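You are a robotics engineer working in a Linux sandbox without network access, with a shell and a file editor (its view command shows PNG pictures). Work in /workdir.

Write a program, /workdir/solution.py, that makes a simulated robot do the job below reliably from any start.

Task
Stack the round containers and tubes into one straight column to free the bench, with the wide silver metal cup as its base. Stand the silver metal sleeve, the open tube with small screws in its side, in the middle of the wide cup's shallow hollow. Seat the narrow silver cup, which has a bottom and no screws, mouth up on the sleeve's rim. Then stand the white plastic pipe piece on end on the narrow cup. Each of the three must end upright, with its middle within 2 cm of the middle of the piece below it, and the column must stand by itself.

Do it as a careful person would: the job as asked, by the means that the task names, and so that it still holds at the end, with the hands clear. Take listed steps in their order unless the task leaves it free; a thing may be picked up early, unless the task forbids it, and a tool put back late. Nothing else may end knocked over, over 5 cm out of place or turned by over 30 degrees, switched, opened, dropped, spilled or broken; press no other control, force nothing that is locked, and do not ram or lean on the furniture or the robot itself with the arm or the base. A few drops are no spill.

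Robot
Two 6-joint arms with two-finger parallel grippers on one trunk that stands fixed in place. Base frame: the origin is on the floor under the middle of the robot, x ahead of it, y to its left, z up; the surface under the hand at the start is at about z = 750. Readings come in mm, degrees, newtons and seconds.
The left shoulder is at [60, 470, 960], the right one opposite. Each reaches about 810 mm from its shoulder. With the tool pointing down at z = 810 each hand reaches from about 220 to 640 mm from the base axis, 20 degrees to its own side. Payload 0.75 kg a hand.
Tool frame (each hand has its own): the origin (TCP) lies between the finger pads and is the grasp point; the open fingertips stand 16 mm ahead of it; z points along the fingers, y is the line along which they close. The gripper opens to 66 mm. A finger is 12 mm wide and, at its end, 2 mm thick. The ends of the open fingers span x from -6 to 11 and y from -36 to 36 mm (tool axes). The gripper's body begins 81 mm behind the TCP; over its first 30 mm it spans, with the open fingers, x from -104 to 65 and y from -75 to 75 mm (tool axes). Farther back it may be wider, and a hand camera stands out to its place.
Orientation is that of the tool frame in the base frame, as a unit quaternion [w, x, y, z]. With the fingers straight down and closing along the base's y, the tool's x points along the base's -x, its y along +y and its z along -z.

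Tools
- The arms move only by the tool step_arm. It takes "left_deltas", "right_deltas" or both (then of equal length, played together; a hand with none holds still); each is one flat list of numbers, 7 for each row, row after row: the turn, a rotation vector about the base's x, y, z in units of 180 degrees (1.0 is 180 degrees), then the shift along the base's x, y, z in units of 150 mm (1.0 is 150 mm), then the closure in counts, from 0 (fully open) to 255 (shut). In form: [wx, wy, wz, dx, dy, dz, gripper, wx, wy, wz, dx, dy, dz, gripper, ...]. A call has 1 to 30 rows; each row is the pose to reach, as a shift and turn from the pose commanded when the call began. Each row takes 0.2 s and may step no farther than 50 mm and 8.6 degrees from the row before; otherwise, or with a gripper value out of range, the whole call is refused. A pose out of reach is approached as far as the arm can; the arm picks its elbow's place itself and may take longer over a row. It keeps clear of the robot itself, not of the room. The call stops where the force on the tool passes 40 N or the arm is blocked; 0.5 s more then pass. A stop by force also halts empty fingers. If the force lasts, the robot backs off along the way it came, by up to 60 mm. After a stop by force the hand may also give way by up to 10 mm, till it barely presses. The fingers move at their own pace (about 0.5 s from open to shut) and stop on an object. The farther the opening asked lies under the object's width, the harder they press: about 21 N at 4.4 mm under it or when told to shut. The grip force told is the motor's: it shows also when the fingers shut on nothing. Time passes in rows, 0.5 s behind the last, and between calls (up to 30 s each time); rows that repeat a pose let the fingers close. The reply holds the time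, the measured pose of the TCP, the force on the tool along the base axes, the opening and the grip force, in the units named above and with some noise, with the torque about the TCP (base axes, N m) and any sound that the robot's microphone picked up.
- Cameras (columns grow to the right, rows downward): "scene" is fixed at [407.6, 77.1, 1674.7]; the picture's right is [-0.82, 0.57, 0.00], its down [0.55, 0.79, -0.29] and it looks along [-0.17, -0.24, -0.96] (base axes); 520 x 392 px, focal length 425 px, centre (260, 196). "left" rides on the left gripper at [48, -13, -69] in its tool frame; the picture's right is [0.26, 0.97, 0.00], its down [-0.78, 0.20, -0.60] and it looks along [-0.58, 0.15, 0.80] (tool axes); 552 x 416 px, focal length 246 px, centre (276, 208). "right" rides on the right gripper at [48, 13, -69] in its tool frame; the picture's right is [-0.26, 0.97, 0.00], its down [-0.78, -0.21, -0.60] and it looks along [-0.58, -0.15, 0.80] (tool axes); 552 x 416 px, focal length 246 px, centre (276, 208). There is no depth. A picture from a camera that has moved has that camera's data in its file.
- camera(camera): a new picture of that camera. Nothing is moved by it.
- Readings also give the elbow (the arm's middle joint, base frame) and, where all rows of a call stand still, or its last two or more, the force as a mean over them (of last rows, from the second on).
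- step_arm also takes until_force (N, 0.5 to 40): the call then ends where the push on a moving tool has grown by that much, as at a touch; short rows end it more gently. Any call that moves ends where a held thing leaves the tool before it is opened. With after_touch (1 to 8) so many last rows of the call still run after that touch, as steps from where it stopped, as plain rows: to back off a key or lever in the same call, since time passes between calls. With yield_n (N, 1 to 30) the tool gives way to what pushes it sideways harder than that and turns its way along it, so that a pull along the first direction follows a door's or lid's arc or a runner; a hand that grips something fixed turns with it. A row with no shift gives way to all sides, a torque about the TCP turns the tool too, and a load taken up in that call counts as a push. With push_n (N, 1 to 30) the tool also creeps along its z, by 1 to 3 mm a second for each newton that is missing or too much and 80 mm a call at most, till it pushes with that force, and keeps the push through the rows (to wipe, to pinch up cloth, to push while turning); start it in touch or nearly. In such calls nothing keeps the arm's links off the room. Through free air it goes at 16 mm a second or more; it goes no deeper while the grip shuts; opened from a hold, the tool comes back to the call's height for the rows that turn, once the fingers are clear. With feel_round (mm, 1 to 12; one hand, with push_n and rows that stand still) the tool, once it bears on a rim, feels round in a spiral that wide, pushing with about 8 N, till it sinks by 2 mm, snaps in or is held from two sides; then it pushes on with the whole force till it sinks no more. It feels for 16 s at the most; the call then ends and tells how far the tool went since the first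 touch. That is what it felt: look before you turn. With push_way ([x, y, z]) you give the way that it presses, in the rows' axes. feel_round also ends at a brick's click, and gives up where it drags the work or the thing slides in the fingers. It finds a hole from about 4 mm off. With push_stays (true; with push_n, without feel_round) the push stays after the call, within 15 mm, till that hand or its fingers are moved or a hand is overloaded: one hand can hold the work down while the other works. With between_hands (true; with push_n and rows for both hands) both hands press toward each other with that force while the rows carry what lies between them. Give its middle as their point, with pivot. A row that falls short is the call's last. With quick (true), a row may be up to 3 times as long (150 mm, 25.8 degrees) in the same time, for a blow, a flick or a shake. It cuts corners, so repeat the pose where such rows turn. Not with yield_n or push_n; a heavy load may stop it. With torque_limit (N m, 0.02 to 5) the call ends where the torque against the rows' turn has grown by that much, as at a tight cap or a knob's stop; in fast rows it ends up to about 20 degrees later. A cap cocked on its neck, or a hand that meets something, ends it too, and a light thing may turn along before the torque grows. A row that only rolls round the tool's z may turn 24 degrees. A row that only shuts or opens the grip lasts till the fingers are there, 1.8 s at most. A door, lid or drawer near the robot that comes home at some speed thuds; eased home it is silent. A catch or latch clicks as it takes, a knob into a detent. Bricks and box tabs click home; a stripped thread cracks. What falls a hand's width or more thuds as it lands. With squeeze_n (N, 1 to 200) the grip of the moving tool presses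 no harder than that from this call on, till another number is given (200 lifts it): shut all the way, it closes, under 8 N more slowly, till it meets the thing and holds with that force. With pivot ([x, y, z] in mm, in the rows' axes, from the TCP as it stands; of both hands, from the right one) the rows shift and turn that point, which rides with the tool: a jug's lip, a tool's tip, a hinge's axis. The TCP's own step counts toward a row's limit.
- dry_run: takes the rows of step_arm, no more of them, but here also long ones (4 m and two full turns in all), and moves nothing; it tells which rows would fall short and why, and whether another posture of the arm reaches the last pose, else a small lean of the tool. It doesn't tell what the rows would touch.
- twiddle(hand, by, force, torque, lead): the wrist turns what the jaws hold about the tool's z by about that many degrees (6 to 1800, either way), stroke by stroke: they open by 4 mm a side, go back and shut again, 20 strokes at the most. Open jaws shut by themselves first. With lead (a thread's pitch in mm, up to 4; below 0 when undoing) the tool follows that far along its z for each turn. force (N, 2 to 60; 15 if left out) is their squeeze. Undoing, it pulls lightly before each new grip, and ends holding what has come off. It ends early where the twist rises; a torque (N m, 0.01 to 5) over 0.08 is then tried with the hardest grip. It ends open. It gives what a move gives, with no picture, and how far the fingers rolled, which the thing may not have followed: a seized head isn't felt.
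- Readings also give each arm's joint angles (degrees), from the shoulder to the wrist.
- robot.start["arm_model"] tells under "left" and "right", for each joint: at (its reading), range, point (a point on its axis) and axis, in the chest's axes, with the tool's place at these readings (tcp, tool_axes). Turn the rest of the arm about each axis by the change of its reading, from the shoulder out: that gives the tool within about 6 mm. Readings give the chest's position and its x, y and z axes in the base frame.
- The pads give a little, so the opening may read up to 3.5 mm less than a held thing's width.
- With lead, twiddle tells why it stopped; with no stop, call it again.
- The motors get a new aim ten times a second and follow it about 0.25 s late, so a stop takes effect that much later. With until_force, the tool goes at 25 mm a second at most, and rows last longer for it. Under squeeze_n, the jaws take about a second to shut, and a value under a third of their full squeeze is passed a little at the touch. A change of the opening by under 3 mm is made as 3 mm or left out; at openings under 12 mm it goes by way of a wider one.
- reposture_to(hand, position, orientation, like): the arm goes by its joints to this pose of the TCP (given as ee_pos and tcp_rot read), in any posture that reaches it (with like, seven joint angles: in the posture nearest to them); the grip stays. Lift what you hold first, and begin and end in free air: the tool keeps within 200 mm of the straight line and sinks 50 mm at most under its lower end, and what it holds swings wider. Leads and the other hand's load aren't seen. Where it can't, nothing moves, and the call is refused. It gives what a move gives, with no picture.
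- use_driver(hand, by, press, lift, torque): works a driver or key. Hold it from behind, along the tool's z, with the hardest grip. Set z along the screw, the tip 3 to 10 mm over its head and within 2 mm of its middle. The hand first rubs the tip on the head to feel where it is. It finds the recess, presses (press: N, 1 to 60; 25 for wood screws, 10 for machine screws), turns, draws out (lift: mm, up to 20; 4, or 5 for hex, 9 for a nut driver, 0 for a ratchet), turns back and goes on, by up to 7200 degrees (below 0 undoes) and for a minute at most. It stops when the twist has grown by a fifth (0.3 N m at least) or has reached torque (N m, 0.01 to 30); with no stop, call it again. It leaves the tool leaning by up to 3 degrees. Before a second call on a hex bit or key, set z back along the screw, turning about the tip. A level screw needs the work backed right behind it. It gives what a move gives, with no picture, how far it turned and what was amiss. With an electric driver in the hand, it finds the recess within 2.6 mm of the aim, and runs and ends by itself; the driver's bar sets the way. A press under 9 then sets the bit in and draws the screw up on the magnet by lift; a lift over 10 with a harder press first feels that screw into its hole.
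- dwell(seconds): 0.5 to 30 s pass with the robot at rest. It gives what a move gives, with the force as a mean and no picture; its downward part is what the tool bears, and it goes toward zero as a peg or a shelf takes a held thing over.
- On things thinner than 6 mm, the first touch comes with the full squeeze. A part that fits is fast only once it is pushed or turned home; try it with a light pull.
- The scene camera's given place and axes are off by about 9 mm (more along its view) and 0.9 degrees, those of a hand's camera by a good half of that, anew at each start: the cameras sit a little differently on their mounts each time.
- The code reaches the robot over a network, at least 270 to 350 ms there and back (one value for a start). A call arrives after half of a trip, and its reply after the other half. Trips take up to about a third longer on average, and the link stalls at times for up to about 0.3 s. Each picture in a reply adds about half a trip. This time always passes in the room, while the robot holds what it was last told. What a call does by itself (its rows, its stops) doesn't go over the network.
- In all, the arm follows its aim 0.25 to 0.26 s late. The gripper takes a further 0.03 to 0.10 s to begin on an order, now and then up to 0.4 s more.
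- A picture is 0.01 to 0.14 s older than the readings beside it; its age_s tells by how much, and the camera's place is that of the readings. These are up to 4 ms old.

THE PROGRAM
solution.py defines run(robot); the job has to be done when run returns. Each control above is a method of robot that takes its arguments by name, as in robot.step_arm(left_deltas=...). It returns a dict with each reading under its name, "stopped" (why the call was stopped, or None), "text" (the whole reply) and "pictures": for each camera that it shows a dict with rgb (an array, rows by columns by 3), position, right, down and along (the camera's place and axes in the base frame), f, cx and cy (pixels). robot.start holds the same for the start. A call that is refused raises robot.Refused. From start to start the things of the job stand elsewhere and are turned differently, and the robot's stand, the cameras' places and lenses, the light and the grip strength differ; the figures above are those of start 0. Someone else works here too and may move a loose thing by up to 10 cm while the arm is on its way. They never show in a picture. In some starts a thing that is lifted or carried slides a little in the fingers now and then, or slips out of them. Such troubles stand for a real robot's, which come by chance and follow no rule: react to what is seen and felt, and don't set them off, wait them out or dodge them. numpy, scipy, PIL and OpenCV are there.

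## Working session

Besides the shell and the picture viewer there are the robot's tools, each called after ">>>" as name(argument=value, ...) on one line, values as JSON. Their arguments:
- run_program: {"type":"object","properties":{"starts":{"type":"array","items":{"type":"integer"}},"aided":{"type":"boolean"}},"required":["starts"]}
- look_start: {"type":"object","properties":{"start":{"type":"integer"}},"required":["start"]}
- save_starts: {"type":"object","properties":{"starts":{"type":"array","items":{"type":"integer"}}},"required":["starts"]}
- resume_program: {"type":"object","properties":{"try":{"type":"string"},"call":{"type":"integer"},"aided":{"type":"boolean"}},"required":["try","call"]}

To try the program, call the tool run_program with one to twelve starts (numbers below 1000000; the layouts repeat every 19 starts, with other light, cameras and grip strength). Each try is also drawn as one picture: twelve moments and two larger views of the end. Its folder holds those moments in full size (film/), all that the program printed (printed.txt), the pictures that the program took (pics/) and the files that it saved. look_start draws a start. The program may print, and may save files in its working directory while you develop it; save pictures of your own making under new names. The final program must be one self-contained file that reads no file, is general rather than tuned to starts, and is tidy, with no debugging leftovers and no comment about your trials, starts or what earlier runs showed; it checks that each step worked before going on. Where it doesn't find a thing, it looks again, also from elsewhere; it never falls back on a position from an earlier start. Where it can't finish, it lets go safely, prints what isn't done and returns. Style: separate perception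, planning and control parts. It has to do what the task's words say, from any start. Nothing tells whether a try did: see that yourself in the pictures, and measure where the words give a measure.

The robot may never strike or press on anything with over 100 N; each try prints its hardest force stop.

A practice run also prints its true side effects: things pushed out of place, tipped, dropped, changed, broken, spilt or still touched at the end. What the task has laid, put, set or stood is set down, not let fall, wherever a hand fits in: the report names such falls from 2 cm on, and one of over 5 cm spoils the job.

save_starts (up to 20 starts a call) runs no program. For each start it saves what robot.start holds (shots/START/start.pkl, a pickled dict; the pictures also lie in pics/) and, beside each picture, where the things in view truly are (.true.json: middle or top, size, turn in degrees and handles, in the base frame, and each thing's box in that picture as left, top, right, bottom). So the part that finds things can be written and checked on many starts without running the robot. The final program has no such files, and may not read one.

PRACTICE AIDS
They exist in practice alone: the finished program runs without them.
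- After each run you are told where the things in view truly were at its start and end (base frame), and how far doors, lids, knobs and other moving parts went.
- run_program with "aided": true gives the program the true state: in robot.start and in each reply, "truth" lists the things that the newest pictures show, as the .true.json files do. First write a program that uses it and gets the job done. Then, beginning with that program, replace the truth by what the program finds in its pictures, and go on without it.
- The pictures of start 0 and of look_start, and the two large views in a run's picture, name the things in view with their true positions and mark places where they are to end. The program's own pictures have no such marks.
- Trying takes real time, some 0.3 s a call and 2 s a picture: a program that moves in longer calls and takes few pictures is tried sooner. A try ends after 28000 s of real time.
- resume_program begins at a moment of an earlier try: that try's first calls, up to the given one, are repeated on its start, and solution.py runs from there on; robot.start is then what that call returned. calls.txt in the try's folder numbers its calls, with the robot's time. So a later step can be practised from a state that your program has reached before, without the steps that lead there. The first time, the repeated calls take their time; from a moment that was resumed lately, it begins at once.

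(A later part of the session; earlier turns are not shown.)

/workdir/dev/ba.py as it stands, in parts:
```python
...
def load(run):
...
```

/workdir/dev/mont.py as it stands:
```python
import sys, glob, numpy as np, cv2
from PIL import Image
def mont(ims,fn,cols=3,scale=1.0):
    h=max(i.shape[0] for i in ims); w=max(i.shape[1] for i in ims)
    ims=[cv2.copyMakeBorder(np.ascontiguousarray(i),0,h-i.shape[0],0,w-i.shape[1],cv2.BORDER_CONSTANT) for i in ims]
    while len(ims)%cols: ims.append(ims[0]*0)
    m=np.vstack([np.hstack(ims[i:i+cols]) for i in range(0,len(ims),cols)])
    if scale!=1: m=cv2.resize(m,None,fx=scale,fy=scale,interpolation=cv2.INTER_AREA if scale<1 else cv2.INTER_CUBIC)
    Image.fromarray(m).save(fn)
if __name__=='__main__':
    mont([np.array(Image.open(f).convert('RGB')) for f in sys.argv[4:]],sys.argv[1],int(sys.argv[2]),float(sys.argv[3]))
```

```bash
cd /workdir; ls; cat src/a_base.py
```

```text
dev
pics
runs
shots
solution.py
src
start0
"""Stack the sleeve, the narrow cup and the pipe piece on the wide cup.

The file has four parts: perception (what a picture shows), estimation (where the
pieces and the hands really are), planning (which hand takes a piece, and how) and
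control (moving the arms and doing the job).  Lengths are in mm, angles in radians.
"""
from dataclasses import dataclass, replace

import cv2
import numpy as np
from scipy.spatial.transform import Rotation

UP = np.array([0.0, 0.0, 1.0])
DEG = np.pi / 180
BENCH_Z = 750.0
BENCH_AREA = ((140.0, 640.0), (-460.0, 380.0))  # x and y range searched for the pieces
OPEN_WIDTH = 66.0
HANDS = ("left", "right")


class Trouble(Exception):
    """A step did not work."""


# ======================================================================================
# Geometry
# ======================================================================================

def unit(v):
    return v / np.linalg.norm(v, axis=-1, keepdims=True)


def turn(rotvec):
    return cv2.Rodrigues(np.asarray(rotvec, float))[0]


def turn_between(start, end):
    """The rotation vector that takes orientation `start` to `end`."""
    return Rotation.from_matrix(end @ start.T).as_rotvec()


def angle_between(a, b):
    return float(np.arctan2(np.linalg.norm(np.cross(a, b)), a @ b))


def across(axis):
    """Two unit vectors square to `axis` and to each other."""
    first = unit(np.cross(axis, np.eye(3)[np.argmin(np.abs(axis))]))
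    return first, np.cross(axis, first)


def orthonormal(columns):
    u, _, vt = np.linalg.svd(np.array(columns, float).T)
    return u @ vt


@dataclass(frozen=True)
class Pose:
    R: np.ndarray
    p: np.ndarray

    def __matmul__(self, other):
        return Pose(self.R @ other.R, self.apply(other.p))

    def apply(self, points):
        return points @ self.R.T + self.p

    def inverse(self):
        return Pose(self.R.T, -self.R.T @ self.p)

    def shifted(self, shift):
        return Pose(self.R, self.p + shift)

    def toward(self, other, share):
        return Pose(turn(share * turn_between(self.R, other.R)) @ self.R,
                    self.p + share * (other.p - self.p))


@dataclass(frozen=True)
class Shape:
    """A round piece.  `rings` are its visible circles as (radius, depth under the top, place)."""
    name: str
    height: float
    radius: float
    bore: float
    floor: float  # depth of the hollow; the whole height for an open tube
    rings: tuple


WIDE_CUP = Shape("wide cup", 66.0, 45.5, 39.2, 27.0,
                 ((39.2, 0.0, "mouth"), (42.4, -2.0, "rim"), (45.5, 0.0, "rim"), (45.5, 65.0, "foot")))
SLEEVE = Shape("sleeve", 62.0, 28.0, 22.9, 62.0,
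               ((22.9, 0.5, "mouth"), (28.0, 0.5, "rim"), (22.9, 61.0, "inside"), (28.0, 61.0, "foot")))
NARROW_CUP = Shape("narrow cup", 52.0, 31.0, 25.8, 43.0,
                   ((25.8, -0.4, "mouth"), (28.4, -2.2, "rim"), (31.0, -0.4, "rim"), (31.0, 51.0, "foot")))
PIPE = Shape("pipe piece", 75.0, 25.0, 21.9, 75.0,
             ((21.9, 0.0, "mouth"), (25.0, 0.0, "rim"), (21.9, 74.0, "inside"), (25.0, 74.0, "foot")))
COLUMN = (WIDE_CUP, SLEEVE, NARROW_CUP, PIPE)
SCREW_DEPTH, SCREW_REACH = 22.0, 43.0  # of the sleeve's two opposite screws, from its top and axis


@dataclass(frozen=True)
class Piece:
    """A shape at a place: `top` is the middle of its mouth, `axis` points out of the mouth."""
    shape: Shape
    top: np.ndarray
    axis: np.ndarray

    @property
    def foot(self):
        return self.top - self.shape.height * self.axis

    @property
    def middle(self):
        return self.top - self.shape.height / 2 * self.axis

    def moved(self, pose):
        return Piece(self.shape, pose.apply(self.top), pose.R @ self.axis)

    def hides(self, points, eye):
        """Which of `points` this piece, taken as solid, hides from `eye`."""
        samples = points[:, None] + np.geomspace(0.01, 1.0, 40)[:, None] * (eye - points)[:, None]
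        return (self.distance(samples) < 1.0).any(axis=1)

    def distance(self, points):
        """Distance of `points` from the solid piece; negative inside it."""
        offset = points - self.middle
        along = offset @ self.axis
        radial = np.sqrt(np.maximum((offset ** 2).sum(-1) - along ** 2, 0)) - self.shape.radius
        axial = np.abs(along) - self.shape.height / 2
        return np.hypot(np.maximum(radial, 0), np.maximum(axial, 0)) + np.minimum(np.maximum(radial, axial), 0)
```

```bash
cd /workdir; cat src/b_percept.py; cat dev/lib.py; cat dev/common.py
```

```text
# ======================================================================================
# Perception
# ======================================================================================

TIP_Z, TIP_X, TIP_THICKNESS = 16.0, (-1.2, 8.7), 1.8  # a fingertip, in tool axes
FINGER_FRONT = np.array([0.207, 0.427, -1.0])  # how its outline runs back from there
FINGER_BACK = np.array([-0.351, 0.097, -1.0])


class Picture:
    """A camera picture with its edge fields and the pose (right, down, along) it was taken from."""

    def __init__(self, shot, pose):
        self.pose = pose
        self.f = shot["f"]
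        self.centre = np.array([shot["cx"], shot["cy"]]) - 0.5
        self.rgb = shot["rgb"].astype(np.float32) + 1
        self.size = np.array(self.rgb.shape[1::-1])
        grey = self.rgb.mean(axis=2)
        self.grey = np.sqrt(grey / np.percentile(grey, 80)).astype(np.float32)
        self.slope, self.grain = edge_slope(self.grey, 0.7)
        self.direction = edge_direction(self.slope, self.grain)
        self.soft_direction = edge_direction(*edge_slope(self.grey, 1.3))
        self.blocked = np.zeros(grey.shape, np.uint8)

    def local(self, points):
        return (points - self.pose.p) @ self.pose.R

    def project(self, points):
        local = self.local(points)
        return local[..., :2] / np.maximum(local[..., 2:], 1.0) * self.f + self.centre

    def project_edge(self, points, tangents):
        """Pixels of edge points, and the edge's normals there."""
        pixels = self.project(points)
        run = unit(self.project(points + 0.1 * tangents) - pixels + 1e-12)
        return pixels, np.stack([-run[:, 1], run[:, 0]], axis=1)

    def normal_rates(self, points, normals):
        """How far each point moves along its normal, in pixels, for each mm that it is shifted."""
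        local = self.local(points)
        depth = np.maximum(local[:, 2:], 1.0)
        rates = np.hstack([normals, -(normals * local[:, :2]).sum(1, keepdims=True) / depth])
        return (rates * self.f / depth) @ self.pose.R.T

    def shows(self, pixels):
        inside = ((pixels > 3) & (pixels < self.size - 4)).all(axis=-1)
        return inside & (lookup(self.blocked, pixels) == 0)

    def block_fingers(self, tool, width):
        for side in (-1, 1):
            front, back = finger_corners(width, side)
            outline = np.array([front + 55 * FINGER_FRONT * [1, side, 1], front, front - [0, side * TIP_THICKNESS, 0],
                                back, back + 70 * FINGER_BACK * [1, side, 1], [0, side * 150, -50]])
            corners = np.clip(self.project(tool.apply(outline)), -5000, 5000)
            cv2.fillPoly(self.blocked, [np.round(corners).astype(np.int32)], 1)
        self.blocked = cv2.dilate(self.blocked, np.ones((7, 7), np.uint8))

    def nearest_edges(self, pixels, normals, rising, reach):
        """Offset along each normal to the best edge within `reach`, and how clear that edge is (0 to 1)."""
        steps = np.arange(-reach - 0.25, reach + 0.3, 0.25)
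        slopes = (sample(self.slope, pixels[:, None] + steps[:, None] * normals[:, None]) * normals[:, None]).sum(-1)
        slopes = np.where(rising[:, None], slopes, np.abs(slopes))
        before, middle, after = slopes[:, :-2], slopes[:, 1:-1], slopes[:, 2:]
        clarity = np.where((middle > before) & (middle >= after) & (middle > 0),
                           middle ** 2 / (middle ** 2 + self.grain ** 2), 0)
        best = (clarity * np.exp(-0.25 * (steps[1:-1] / reach) ** 2)).argmax(axis=1)
        a, b, c, clear = (v[np.arange(len(pixels)), best] for v in (before, middle, after, clarity))
        vertex = np.clip(0.5 * (c - a) / np.maximum(2 * b - a - c, 1e-9), -0.5, 0.5)
        return steps[best + 1] + 0.25 * vertex, clear


def sample(image, pixels):
    grid = np.clip(pixels, -10, 2000).astype(np.float32).reshape(pixels.shape[0], -1, 2)
    values = cv2.remap(image, grid, None, cv2.INTER_CUBIC, borderMode=cv2.BORDER_REPLICATE)
    return values.reshape(pixels.shape[:-1] + image.shape[2:])


def lookup(image, pixels):
    columns = np.clip(pixels[..., 0] + 0.5, 0, image.shape[1] - 1).astype(int)
    rows = np.clip(pixels[..., 1] + 0.5, 0, image.shape[0] - 1).astype(int)
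    return image[rows, columns]


def edge_slope(grey, blur):
    """The brightness gradient, and the size under which it is mostly grain."""
    smooth = cv2.GaussianBlur(grey, (0, 0), blur)
    slope = np.dstack(np.gradient(smooth)[::-1]).astype(np.float32)
    return slope, 2.0 * float(np.median(np.linalg.norm(slope, axis=2))) + 0.004 / blur


def edge_direction(slope, grain):
    return slope / np.sqrt((slope ** 2).sum(-1, keepdims=True) + grain ** 2)


def agreement(directions, normals, rising):
    """1 where a clear edge runs as expected, about 0 on plain or cluttered ground."""
    along = (directions * normals).sum(-1)
    return np.where(rising, along * np.abs(along), 2 * along ** 2 - (directions ** 2).sum(-1))


# ---- the camera's place on its hand, from the fingertips that it sees ----

def finger_corners(width, side):
    return (np.array([TIP_X[1], side * (width / 2 + TIP_THICKNESS), TIP_Z]),
            np.array([TIP_X[0], side * width / 2, TIP_Z]))


def finger_outline(width):
    """Points and tangents along both fingertips, in tool axes; the normals point off the fingers."""
    points, tangents = [], []
    for side in (-1, 1):
        front, back = finger_corners(width, side)
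        for start, run, lengths, sense in ((front, FINGER_FRONT * [1, side, 1], np.linspace(2, 22, 16), -side),
                                           (back, np.array([1.0, 0, 0]), np.linspace(1.5, 8.4, 12), -side),
                                           (back, FINGER_BACK * [1, side, 1], np.linspace(2, 26, 16), side)):
            points.append(start + lengths[:, None] * run)
            tangents.append(np.tile(sense * run, (len(lengths), 1)))
    return np.vstack(points), np.vstack(tangents)


def fit_mount(shot, mount, width):
    """The camera's pose in tool axes, starting from `mount`, and how well the fingertips match it."""
    picture = Picture(shot, mount)
    points, tangents = finger_outline(width)
    rising = np.ones(len(points), bool)
    _, normals = picture.project_edge(points, tangents)
    grid = np.meshgrid(np.arange(-14, 14.1), np.arange(-14, 14.1), np.arange(-28, 28.1, 2))
    shifts = np.stack(grid, -1).reshape(-1, 3) @ mount.R.T
    slopes = lookup(edge_slope(picture.grey, 2.5)[0], picture.project(points - shifts[:, None]))
    picture.pose = mount.shifted(shifts[np.minimum((slopes * normals).sum(-1), 0.05).sum(1).argmax()])
    for reach in (5.0, 3.0, 2.0, 1.5, 1.5):
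        pixels, normals = picture.project_edge(points, tangents)
        offsets, clarity = picture.nearest_edges(pixels, normals, rising, reach)
        rates = picture.normal_rates(points, normals)
        rates = np.hstack([rates, np.cross(points - picture.pose.p, rates)])
        weights = clarity / (1 + (2 * offsets / reach) ** 2) / 0.6 ** 2
        prior = np.array([1e-3] * 3 + [(0.4 * DEG) ** -2] * 3)
        drift = np.r_[np.zeros(3), turn_between(mount.R, picture.pose.R)]
        step = -np.linalg.solve((rates.T * weights) @ rates + np.diag(prior),
                                rates.T @ (weights * offsets) + prior * drift)
        picture.pose = Pose(turn(step[3:]) @ picture.pose.R, picture.pose.p + step[:3])
    return picture.pose, float(np.mean(clarity * (np.abs(offsets) < 0.7)))


# ---- the pose of a piece whose place is roughly known ----

@dataclass(frozen=True)
class Sighting:
    piece: Piece
    information: np.ndarray  # on (shift of the top, turn of the axis), from this picture alone
    mouth: float             # how well the mouth's edge matches, up to 1
    body: float              # how well the other edges match, up to 1
    seen: float              # the share of the mouth that is in view

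    @property
    def score(self):
        return (self.mouth + self.body) / 2


def visible_edges(picture, piece, others=()):
    """Points, tangents and places of the piece's edges that the picture can show."""
    shape, eye = piece.shape, picture.pose.p - piece.top
    u, v = across(piece.axis)
    height, beside = eye @ piece.axis, np.array([eye @ u, eye @ v])
    angles = np.linspace(0, 2 * np.pi, 72, endpoint=False)
    circle = np.stack([np.cos(angles), np.sin(angles)], axis=1)
    points, tangents, places = [], [], []
    for radius, depth, place in shape.rings:
        if place == "foot":
            shown = circle @ beside > 1.1 * radius
        elif place == "inside":
            exit_point = radius * circle + depth / max(height + depth, 1.0) * (beside - radius * circle)
            shown = (np.linalg.norm(exit_point, axis=1) < shape.bore - 2) & (height > 0)
        else:
            shown = (height > 3) | ((circle @ beside > radius) & (radius >= shape.radius))
        points.append(radius * circle[shown] @ [u, v] - depth * piece.axis)
        tangents.append(circle[shown] @ [v, -u])
        places += [place] * int(shown.sum())
    if np.linalg.norm(beside) > max(1.5 * shape.radius, 0.2 * height):
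        depths = np.linspace(8, shape.height - 4, 14)[:, None]
        for side in (-1, 1):
            angle = np.arctan2(beside[1], beside[0]) + side * np.arccos(shape.radius / np.linalg.norm(beside))
            points.append(shape.radius * (np.cos(angle) * u + np.sin(angle) * v) - depths * piece.axis)
            tangents.append(np.tile(piece.axis, (len(depths), 1)))
            places += ["side"] * len(depths)
    points = piece.top + np.vstack(points)
    shown = picture.shows(picture.project(points)) & (picture.local(points)[:, 2] > 15)
    for other in others:
        shown &= ~other.hides(points, picture.pose.p)
    return points[shown], np.vstack(tangents)[shown], np.array(places, str)[shown]


def align_piece(picture, piece, others, slack):
    """Shift the piece by up to `slack` across and along the view to where its edges match best."""
    points, tangents, places = visible_edges(picture, piece, others)
    if len(points) < 20:
        return piece
    pixels, normals = picture.project_edge(points, tangents)
    local, middle = picture.local(piece.top), picture.project(piece.top)
    scale = picture.f / max(local[2], 30.0)
    reach = min(slack * scale, 45.0)
    steps = np.linspace(-reach, reach, 2 * int(np.ceil(reach / 1.4)) + 1)
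    shifts = np.stack(np.meshgrid(steps, steps), -1).reshape(-1, 2)
    zoom = min(slack, 15.0) / np.linalg.norm(local)
    rising = places == "mouth"
    best = (-np.inf, None, None)
    for factor in 1 + np.linspace(-zoom, zoom, 2 * int(zoom * piece.shape.radius * scale / 1.2 + 0.5) + 3):
        moved = (middle + factor * (pixels - middle)) + shifts[:, None]
        scores = agreement(lookup(picture.soft_direction, moved), normals, rising) @ np.where(rising, 1.0, 0.5)
        if scores.max() > best[0]:
            best = (scores.max(), shifts[scores.argmax()], factor)
    _, shift, factor = best
    return replace(piece, top=picture.pose.apply((local + np.r_[shift * local[2] / picture.f, 0]) / factor))


def fit_piece(picture, guess, others=(), slack=6.0, lean=3 * DEG):
    """Fit the piece's edges near `guess`, whose place is good to `slack` and whose axis to `lean`."""
    piece = align_piece(picture, guess, others, slack)
    prior = np.array([slack ** -2] * 3 + [lean ** -2] * 3)
    for reach in (3.0, 2.5, 2.0, 1.5, 1.25, 1.25):
        points, tangents, places = visible_edges(picture, piece, others)
        if len(points) < 20:
            return None
        pixels, normals = picture.project_edge(points, tangents)
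        mouth = places == "mouth"
        offsets, clarity = picture.nearest_edges(pixels, normals, mouth, reach)
        rates = picture.normal_rates(points, normals)
        rates = np.hstack([rates, np.cross(points - piece.top, rates)])
        weights = np.where(mouth, 1.0, 0.5) * clarity / (1 + (2.5 * offsets / reach) ** 2)
        information = (rates.T * weights) @ rates
        drift = np.r_[piece.top - guess.top, np.cross(guess.axis, piece.axis)]
        step = np.linalg.solve(information + np.diag(prior), rates.T @ (weights * offsets) - prior * drift)
        piece = Piece(piece.shape, piece.top + step[:3], turn(step[3:]) @ piece.axis)
    match = agreement(sample(picture.direction, pixels + offsets[:, None] * normals), normals, mouth)
    match = np.maximum(match, 0) * (clarity > 0) * np.exp(-(offsets / 1.1) ** 4)
    return Sighting(piece, information, float(match[mouth].sum() / max(mouth.sum(), 1)),
                    float(match[~mouth].sum() / max((~mouth).sum(), 1)), float(mouth.sum() / 72))


# ---- finding the pieces without knowing where they are ----

def ring_spots(picture, radii, level, count):
    """Places on the plane z = `level` where a ring, dark within, of one of these radii may lie."""
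    cell = 1.5
    xs, ys = (np.arange(low, high, cell) for low, high in BENCH_AREA)
    plane = np.stack(np.meshgrid(xs, ys, [level]), -1)[:, :, 0]
    pixels = picture.project(plane)
    shown = picture.shows(pixels) & (picture.local(plane)[..., 2] > 20)
    slope = edge_slope(sample(picture.grey, pixels), 1.0)[0] * shown[..., None]
    field = edge_direction(slope, 0.02).astype(np.float32)
    votes = np.zeros(shown.shape, np.float32)
    for radius in radii:
        half = int(radius / cell) + 3
        dx, dy = np.meshgrid(*[np.arange(-half, half + 1) * cell] * 2)
        distance = np.hypot(dx, dy) + 1e-6
        ring = np.exp(-0.5 * ((distance - radius) / 1.0) ** 2)
        ring /= ring.sum() * distance
        votes = np.maximum(votes, cv2.filter2D(field[..., 0], -1, ring * dx, borderType=cv2.BORDER_CONSTANT)
                           + cv2.filter2D(field[..., 1], -1, ring * dy, borderType=cv2.BORDER_CONSTANT))
    peaks = (votes >= cv2.dilate(votes, np.ones((21, 21), np.uint8))) & (votes > 0.3)
    return plane[peaks][np.argsort(-votes[peaks])[:count]]


def shades(picture, piece):
    """Log colours of the piece's rim, its inside and its outer wall, against the bench round it."""
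    shape = piece.shape
    u, v = across(piece.axis)
    angles = np.linspace(0, 2 * np.pi, 48, endpoint=False)[:, None]
    circle = np.cos(angles) * u + np.sin(angles) * v

    def colours(points):
        pixels = picture.project(points)
        pixels = pixels[picture.shows(pixels)]
        return np.log(lookup(picture.rgb, pixels)) if len(pixels) else np.full((1, 3), np.nan)

    around = np.vstack([piece.foot + (shape.radius + gap) * circle for gap in (15, 30, 45)])
    bench = colours(around[~piece.hides(around, picture.pose.p)])
    bench = np.median(bench[bench.sum(1) >= np.median(bench.sum(1))], axis=0) if np.isfinite(bench).all() else bench[0]
    rim = colours(piece.top + (shape.bore + shape.radius) / 2 * circle)
    inside = colours(np.vstack([piece.top + share * shape.bore * circle for share in (0.3, 0.55, 0.8)]))
    return rim - bench, inside - bench


import glob
for _f in sorted(glob.glob('/workdir/src/*.py')): exec(compile(open(_f).read(),_f,'exec'))
import pickle, json, sys
sys.path.insert(0,'/workdir/dev')
from mont import mont
np.set_printoptions(suppress=True,precision=2,linewidth=200)
TN={'metal sleeve':SLEEVE,'wide metal cup':WIDE_CUP,'narrow metal cup':NARROW_CUP,'pipe offcut':PIPE}
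def campose(p): return Pose(orthonormal([p['right'],p['down'],p['along']]),np.array(p['position'],float))
def toolpose(d,h):
    q=d[h+'_tcp_rot']; return Pose(Rotation.from_quat([*q[1:],q[0]]).as_matrix(),np.array(d[h+'_ee_pos'],float))
def draw(pic,pieces,scale=2,im=None):
    if im is None:
        im=np.clip(255*(pic.rgb/np.percentile(pic.rgb,98))**.8,0,255).astype(np.uint8); im[pic.blocked>0,2]=120
        im=cv2.resize(im,None,fx=scale,fy=scale,interpolation=cv2.INTER_CUBIC)
    for p in pieces:
        P,_,pl=visible_edges(pic,p,[o for o in pieces if o is not p and o.shape is not p.shape])
        for u,k in zip(pic.project(P),pl):
            u=np.round((u+.5)*scale-.5).astype(int); im[u[1]:u[1]+1+(scale>2),u[0]:u[0]+1+(scale>2)]=(255,0,0) if k=='mouth' else (0,255,0)
    return im
import pickle, numpy as np
from scipy.spatial.transform import Rotation as Rot
def quat2R(q): return Rot.from_quat([q[1],q[2],q[3],q[0]]).as_matrix()
def rv(v): return Rot.from_rotvec(v).as_matrix()
DOWN=np.diag([-1.,1,-1])
def tool(yaw,tilt=0.,side=0.):
    "yaw: heading of -x tool; tilt>0: fingers point along heading"
    return rv([0,0,np.radians(yaw)])@rv([0,-np.radians(tilt),0])@rv([np.radians(side),0,0])@DOWN
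class Log:
    def __init__(s,robot):
        s.r=robot; s.log=[('start',{},robot.start)]; s.last=robot.start; s.grip={'left':0,'right':0}
    def call(s,name,**k):
        o=getattr(s.r,name)(**k); s.log.append((name,k,o))
        if 'left_ee_pos' in o or 'right_ee_pos' in o: s.last={**s.last,**o}
        return o
    def pose(s,h): return np.array(s.last[h+'_ee_pos']),quat2R(s.last[h+'_tcp_rot'])
    def move(s,h,p,R,step=30,rstep=6,hold=1,**k):
        p0,R0=s.pose(h); d=np.array(p)-p0; w=Rot.from_matrix(R@R0.T).as_rotvec()
        n=int(max(1,np.ceil(np.linalg.norm(d)/step),np.ceil(np.degrees(np.linalg.norm(w))/rstep)))
        parts=int(np.ceil(n/(30-hold))); n=int(np.ceil(n/parts))
        for _ in range(parts):
            rows=[]
            for i in list(range(1,n+1))+[n]*hold:
                rows+=list(w*i/n/parts/np.pi)+list(d*i/n/parts/150)+[s.grip[h]]
            o=s.call('step_arm',**{h+'_deltas':[float(x) for x in rows]},**k)
        p1,R1=s.pose(h)
        print(h,'err',np.round(p1-p,1),np.round(np.degrees(Rot.from_matrix(R1@R.T).as_rotvec()),1),'F',o.get(h+'_wrist_force'),o.get('stopped'),list(o.get('pictures',{})),o['clock'])
        return o
    def save(s,fn='log.pkl'): pickle.dump(s.log,open(fn,'wb'))
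def proj(pic,P):
    d=np.asarray(P,float)-pic['position']; z=d@pic['along']
    return np.stack([pic['cx']+pic['f']*(d@pic['right'])/z,pic['cy']+pic['f']*(d@pic['down'])/z],-1)
class Kin:
    def __init__(s,start,h):
        m=start['arm_model'][h]; keep=[0,1,3,4,5,6]
        C=np.array(start['chest axes']).T; o=np.array(start['chest position'])
        s.keep=keep; s.q0=np.radians(m['at'])[keep]; s.pt=np.array(m['point'])[keep]+[0,0,960]; s.ax=np.array(m['axis'])[keep]; s.ax/=np.linalg.norm(s.ax,axis=1)[:,None]
        s.p0=np.array(m['tcp'])+[0,0,960]; u,_,vt=np.linalg.svd(np.array(m['tool_axes']).T); s.R0=u@vt
    def fk(s,q,jac=False):
        R=np.eye(3); t=np.zeros(3); A=[];P=[]
        for a,p,d in zip(s.ax,s.pt,q-s.q0):
            A.append(R@a);P.append(R@p+t); r=rv(a*d); t=t+R@(p-r@p); R=R@r
        p=R@s.p0+t
        if jac: A=np.array(A);P=np.array(P); return p,R@s.R0,np.r_[np.cross(A,p-P).T,A.T],A,P
        return p,R@s.R0
    def ik(s,p,R,q):
        q=q.copy(); W=np.array([1,1,1,200,200,200.])
        for _ in range(50):
            p1,R1,J,_,_=s.fk(q,True); e=np.r_[p-p1,Rot.from_matrix(R@R1.T).as_rotvec()]*W
            if abs(e).max()<.01: break
            J=J*W[:,None]; d=np.linalg.solve(J.T@J+np.eye(6)*4,J.T@e); q+=d*min(1,.2/abs(d).max())
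        return q
```

View /workdir/start0/pics/000_scene.png

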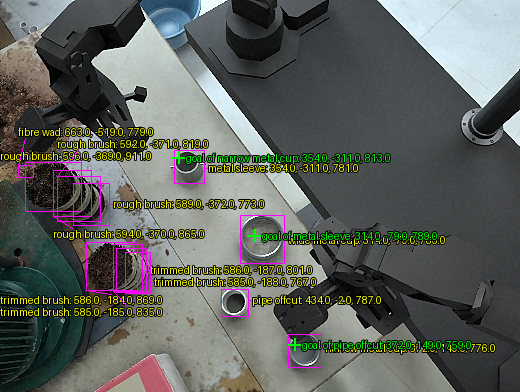

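```bash
cd /workdir; cat solution.py; ls shots/0 shots/0/pics dev runs; cat shots/0/pics/000_scene.true.json | head -c 5000; python -c "
import pickle
s=pickle.load(open('shots/0/start.pkl','rb'))
print(s['arm_model'])
print(s['text'][:1500])"
```

```text
import pickle, numpy as np
from scipy.spatial.transform import Rotation as Rot
def quat2R(q): return Rot.from_quat([q[1],q[2],q[3],q[0]]).as_matrix()
def rv(v): return Rot.from_rotvec(v).as_matrix()
DOWN=np.diag([-1.,1,-1])
def tool(yaw,tilt=0.,side=0.):
    "yaw: heading of -x tool; tilt>0: fingers point along heading"
    return rv([0,0,np.radians(yaw)])@rv([0,-np.radians(tilt),0])@rv([np.radians(side),0,0])@DOWN
class Log:
    def __init__(s,robot):
        s.r=robot; s.log=[('start',{},robot.start)]; s.last=robot.start; s.grip={'left':0,'right':0}
    def call(s,name,**k):
        o=getattr(s.r,name)(**k); s.log.append((name,k,o))
        if 'left_ee_pos' in o or 'right_ee_pos' in o: s.last={**s.last,**o}
        return o
    def pose(s,h): return np.array(s.last[h+'_ee_pos']),quat2R(s.last[h+'_tcp_rot'])
    def move(s,h,p,R,step=30,rstep=6,hold=1,**k):
        p0,R0=s.pose(h); d=np.array(p)-p0; w=Rot.from_matrix(R@R0.T).as_rotvec()
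        n=int(max(1,np.ceil(np.linalg.norm(d)/step),np.ceil(np.degrees(np.linalg.norm(w))/rstep)))
        parts=int(np.ceil(n/(30-hold))); n=int(np.ceil(n/parts))
        for _ in range(parts):
            rows=[]
            for i in list(range(1,n+1))+[n]*hold:
                rows+=list(w*i/n/parts/np.pi)+list(d*i/n/parts/150)+[s.grip[h]]
            o=s.call('step_arm',**{h+'_deltas':[float(x) for x in rows]},**k)
        p1,R1=s.pose(h)
        print(h,'err',np.round(p1-p,1),np.round(np.degrees(Rot.from_matrix(R1@R.T).as_rotvec()),1),'F',o.get(h+'_wrist_force'),o.get('stopped'),list(o.get('pictures',{})),o['clock'])
        return o
    def save(s,fn='log.pkl'): pickle.dump(s.log,open(fn,'wb'))
def proj(pic,P):
    d=np.asarray(P,float)-pic['position']; z=d@pic['along']
    return np.stack([pic['cx']+pic['f']*(d@pic['right'])/z,pic['cy']+pic['f']*(d@pic['down'])/z],-1)
class Kin:
    def __init__(s,start,h):
        m=start['arm_model'][h]; keep=[0,1,3,4,5,6]
        C=np.array(start['chest axes']).T; o=np.array(start['chest position'])
        s.keep=keep; s.q0=np.radians(m['at'])[keep]; s.pt=np.array(m['point'])[keep]+[0,0,960]; s.ax=np.array(m['axis'])[keep]; s.ax/=np.linalg.norm(s.ax,axis=1)[:,None]
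        s.p0=np.array(m['tcp'])+[0,0,960]; u,_,vt=np.linalg.svd(np.array(m['tool_axes']).T); s.R0=u@vt
    def fk(s,q,jac=False):
        R=np.eye(3); t=np.zeros(3); A=[];P=[]
        for a,p,d in zip(s.ax,s.pt,q-s.q0):
            A.append(R@a);P.append(R@p+t); r=rv(a*d); t=t+R@(p-r@p); R=R@r
        p=R@s.p0+t
        if jac: A=np.array(A);P=np.array(P); return p,R@s.R0,np.r_[np.cross(A,p-P).T,A.T],A,P
        return p,R@s.R0
    def ik(s,p,R,q):
        q=q.copy(); W=np.array([1,1,1,200,200,200.])
        for _ in range(50):
            p1,R1,J,_,_=s.fk(q,True); e=np.r_[p-p1,Rot.from_matrix(R@R1.T).as_rotvec()]*W
            if abs(e).max()<.01: break
            J=J*W[:,None]; d=np.linalg.solve(J.T@J+np.eye(6)*4,J.T@e); q+=d*min(1,.2/abs(d).max())
        return q
def run(robot):
    L=Log(robot); rng=np.random.default_rng(1)
    import builtins; global print; print=lambda *a:None
    try:
        L.move('right',[250,-400,1080],tool(0)); 
        for h,sg in (('left',1),('right',-1)):
            sh=np.array([60,470*sg])
            for i in range(7):
                az=-sg*rng.uniform(30,60); dist=rng.uniform(400,640); tilt=max(rng.uniform(5,25),(dist-540)*.35); z=rng.uniform(900,980)
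                p=np.r_[sh+dist*np.array([np.cos(np.radians(az)),np.sin(np.radians(az))]),z]
                if p[0]>470: p[0]=470
                for j in range(5):
                    L.move(h,p+rng.uniform(-18,18,3),tool(az+rng.uniform(-5,5),tilt+rng.uniform(-3,3),rng.uniform(-3,3)),step=15 if j else 40,rstep=4 if j else 8,hold=1)
            L.move(h,[250,sg*400,1080],tool(0))
    finally:
        L.save()
dev:
ba.py
common.py
crop.png
crop.py
det0.pkl
det30.pkl
em.py
fing.py
jm.py
jm2.py
left0.png
left1.png
lib.py
list.py
m.png
mont.py
prof.py
prof2.py
prof3.py
right0.png
right1.png
scene0.png
scene1.png
t_det.py
t_det2.py

runs:
002_start0
003_start8
004_start2
004_start8
005_start1
005_start14
005_start6
005_start9

shots/0:
pics
start.pkl

shots/0/pics:
000_left.json
000_left.png
000_left.true.json
000_right.json
000_right.png
000_right.true.json
000_scene.json
000_scene.png
000_scene.true.json
{"time_s": 0.0, "things": [{"name": "metal sleeve", "centre": [354.0, -311.0, 781.0], "size": [56.0, 55.0, 62.0], "yaw": -118.0, "tilt": 0, "foot_top_z": [750.0, 812.0], "box": [174, 150, 204, 183]}, {"name": "wide metal cup", "centre": [314.0, -79.0, 783.0], "size": [91.0, 91.0, 66.0], "yaw": -104.0, "tilt": 0, "foot_top_z": [750.0, 816.0], "box": [240, 215, 284, 263]}, {"name": "narrow metal cup", "centre": [372.0, 149.0, 776.0], "size": [62.0, 62.0, 52.0], "yaw": -161.0, "tilt": 0, "foot_top_z": [750.0, 802.0], "box": [288, 334, 321, 367]}, {"name": "pipe offcut", "centre": [434.0, -2.0, 787.0], "size": [50.0, 49.0, 75.0], "yaw": -21.0, "tilt": 0, "foot_top_z": [750.0, 825.0], "box": [221, 289, 248, 316]}, {"name": "rough brush", "centre": [596.0, -369.0, 911.0], "size": [84.0, 84.0, 46.0], "yaw": 60.0, "tilt": 0, "foot_top_z": [888.0, 934.0], "box": [25, 162, 81, 211]},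 {"name": "rough brush", "centre": [594.0, -370.0, 865.0], "size": [84.0, 84.0, 46.0], "yaw": 10.0, "tilt": 0, "foot_top_z": [842.0, 888.0], "box": [53, 170, 91, 216]}, {"name": "rear set screw", "centre": [385.0, -328.0, 790.0], "moves": "turns", "axis": [0.88, -0.47, 0.0], "pivot": [383.0, -327.0, 790.0], "now": 0.0, "shut_open": [0.0, 360.0]}, {"name": "trimmed brush", "centre": [586.0, -184.0, 869.0], "size": [84.0, 84.0, 34.0], "yaw": 21.0, "tilt": 0, "foot_top_z": [852.0, 886.0], "box": [86, 242, 137, 290]}, {"name": "trimmed brush", "centre": [585.0, -185.0, 835.0], "size": [84.0, 84.0, 34.0], "yaw": -16.0, "tilt": 0, "foot_top_z": [818.0, 852.0], "box": [113, 244, 142, 291]}, {"name": "rough brush", "centre": [592.0, -371.0, 819.0], "size": [84.0, 84.0, 46.0], "yaw": -40.0, "tilt": 0, "foot_top_z": [796.0, 842.0], "box": [57, 176, 100, 221]}, {"name": "trimmed brush", "centre": [586.0, -187.0, 801.0], "size": [84.0, 84.0, 34.0], "yaw": -53.0, "tilt": 0, "foot_top_z": [784.0, 818.0], "box": [116, 248, 146, 292]}, {"name": "rough brush", "centre": [589.0, -372.0, 773.0], "size": [84.0, 84.0, 46.0], "yaw": -90.0, "tilt": 0, "foot_top_z": [750.0, 796.0], "box": [73, 183, 109, 225]}, {"name": "trimmed brush", "centre": [585.0, -188.0, 767.0], "size": [84.0, 84.0, 34.0], "yaw": -90.0, "tilt": 0, "foot_top_z": [750.0, 784.0], "box": [125, 252, 150, 293]}, {"name": "dark fibre wad", "centre": [785.0, -455.0, 1001.0], "corners": [[809.0, -474.0, 1003.0], [795.0, -425.0, 998.0], [770.0, -434.0, 999.0], [772.0, -480.0, 998.0]], "top_z": 1021.0}, {"name": "rough brush", "centre": [768.0, -542.0, 1013.0], "size": [84.0, 84.0, 46.0], "yaw": -70.0, "tilt": 0, "foot_top_z": [990.0, 1036.0]}, {"name": "fibre wad", "centre": [663.0, -519.0, 779.0], "corners": [[675.0, -526.0, 782.0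], [671.0, -510.0, 778.0], [652.0, -511.0, 776.0], [659.0, -531.0, 782.0]], "top_z": 787.0, "box": [18, 165, 33, 177]}]}{'left': {'at': [60.36, 16.11, 0.0, 69.11, 0.07, 95.43, 60.29], 'range': [[-175.0, 175.0], [-104.0, 70.0], [0.0, 0.0], [2.0, 178.0], [-175.0, 175.0], [-105.0, 126.0], [-175.0, 175.0]], 'point': [[60.0, 470.0, -48.0], [60.0, 470.0, 0.0], [60.0, 470.0, 0.0], [129.5, 347.9, 271.7], [228.0, 174.7, 288.4], [277.3, 88.1, 296.7], [276.6, 89.1, 192.0]], 'axis': [[0.0, 0.0, -1.0], [0.8691, 0.4945, 0.0], [0.0, 0.0, 0.0], [0.8691, 0.4945, 0.0], [-0.4928, 0.8661, -0.0834], [0.8692, 0.4945, -0.0013], [0.0067, -0.0092, 0.9999]], 'slides': [False, False, False, False, False, False, False], 'tcp': [276.0, 89.9, 97.0], 'tool_axes': [[-1.0, 0.0006, 0.0059], [0.0006, 1.0, 0.0092], [-0.0059, 0.0092, -0.9999]]}, 'right': {'at': [25.26, 8.85, 0.0, 79.77, -0.12, 92.03, 25.11], 'range': [[-175.0, 175.0], [-104.0, 70.0], [0.0, 0.0], [2.0, 178.0], [-175.0, 175.0], [-105.0, 126.0], [-175.0, 175.0]], 'point': [[60.0, -470.0, -48.1], [60.0, -470.0, 0.0], [60.0, -470.0, 0.0], [155.0, -425.2, 287.3], [335.8, -339.9, 292.0], [426.2, -297.2, 294.4], [425.2, -297.9, 189.7]], 'axis': [[0.0, 0.0, 1.0], [-0.4268, 0.9044, 0.0], [0.0, 0.0, 0.0], [-0.4268, 0.9044, 0.0], [0.9041, 0.4267, 0.024], [-0.4267, 0.9044, -0.0021], [-0.0096, -0.0068, -0.9999]], 'slides': [False, False, False, False, False, False, False], 'tcp': [424.4, -298.5, 94.7], 'tool_axes': [[-1.0, -0.0018, 0.0088], [-0.0019, 1.0, -0.0068], [-0.0088, -0.0068, -0.9999]]}}
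clock: 0.0
left_ee_pos: [276.2, 89.9, 1057.0]
left_tcp_rot: [-0.003, 0.0, 1.0, 0.004]
left_wrist_force: [0.3, -0.7, 0.7]
left_torque: [0.02, -0.01, 0.04]
left_grip_width: 66.0
left_gripper_force: 0.1
left_joint angles: [60.4, 16.1, 0.0, 69.1, 0.1, 95.4, 60.3]
left_elbow: [130.0, 348.0, 1232.0]
right_ee_pos: [424.3, -298.6, 1055.0]
right_tcp_rot: [-0.004, -0.001, 1.0, -0.003]
right_wrist_force: [0.4, 0.1, -0.5]
right_torque: [0.0, 0.02, 0.0]
right_grip_width: 66.0
right_gripper_force: 0.1
right_joint angles: [25.3, 8.9, 0.0, 79.8, -0.1, 92.0, 25.1]
right_elbow: [154.9, -425.0, 1247.0]
chest position: [0.3, -0.1, 960.0]
chest axes: [[1.0, -0.0002, 0.0], [0.0002, 1.0, 0.0], [0.0, 0.0, 1.0]]
```

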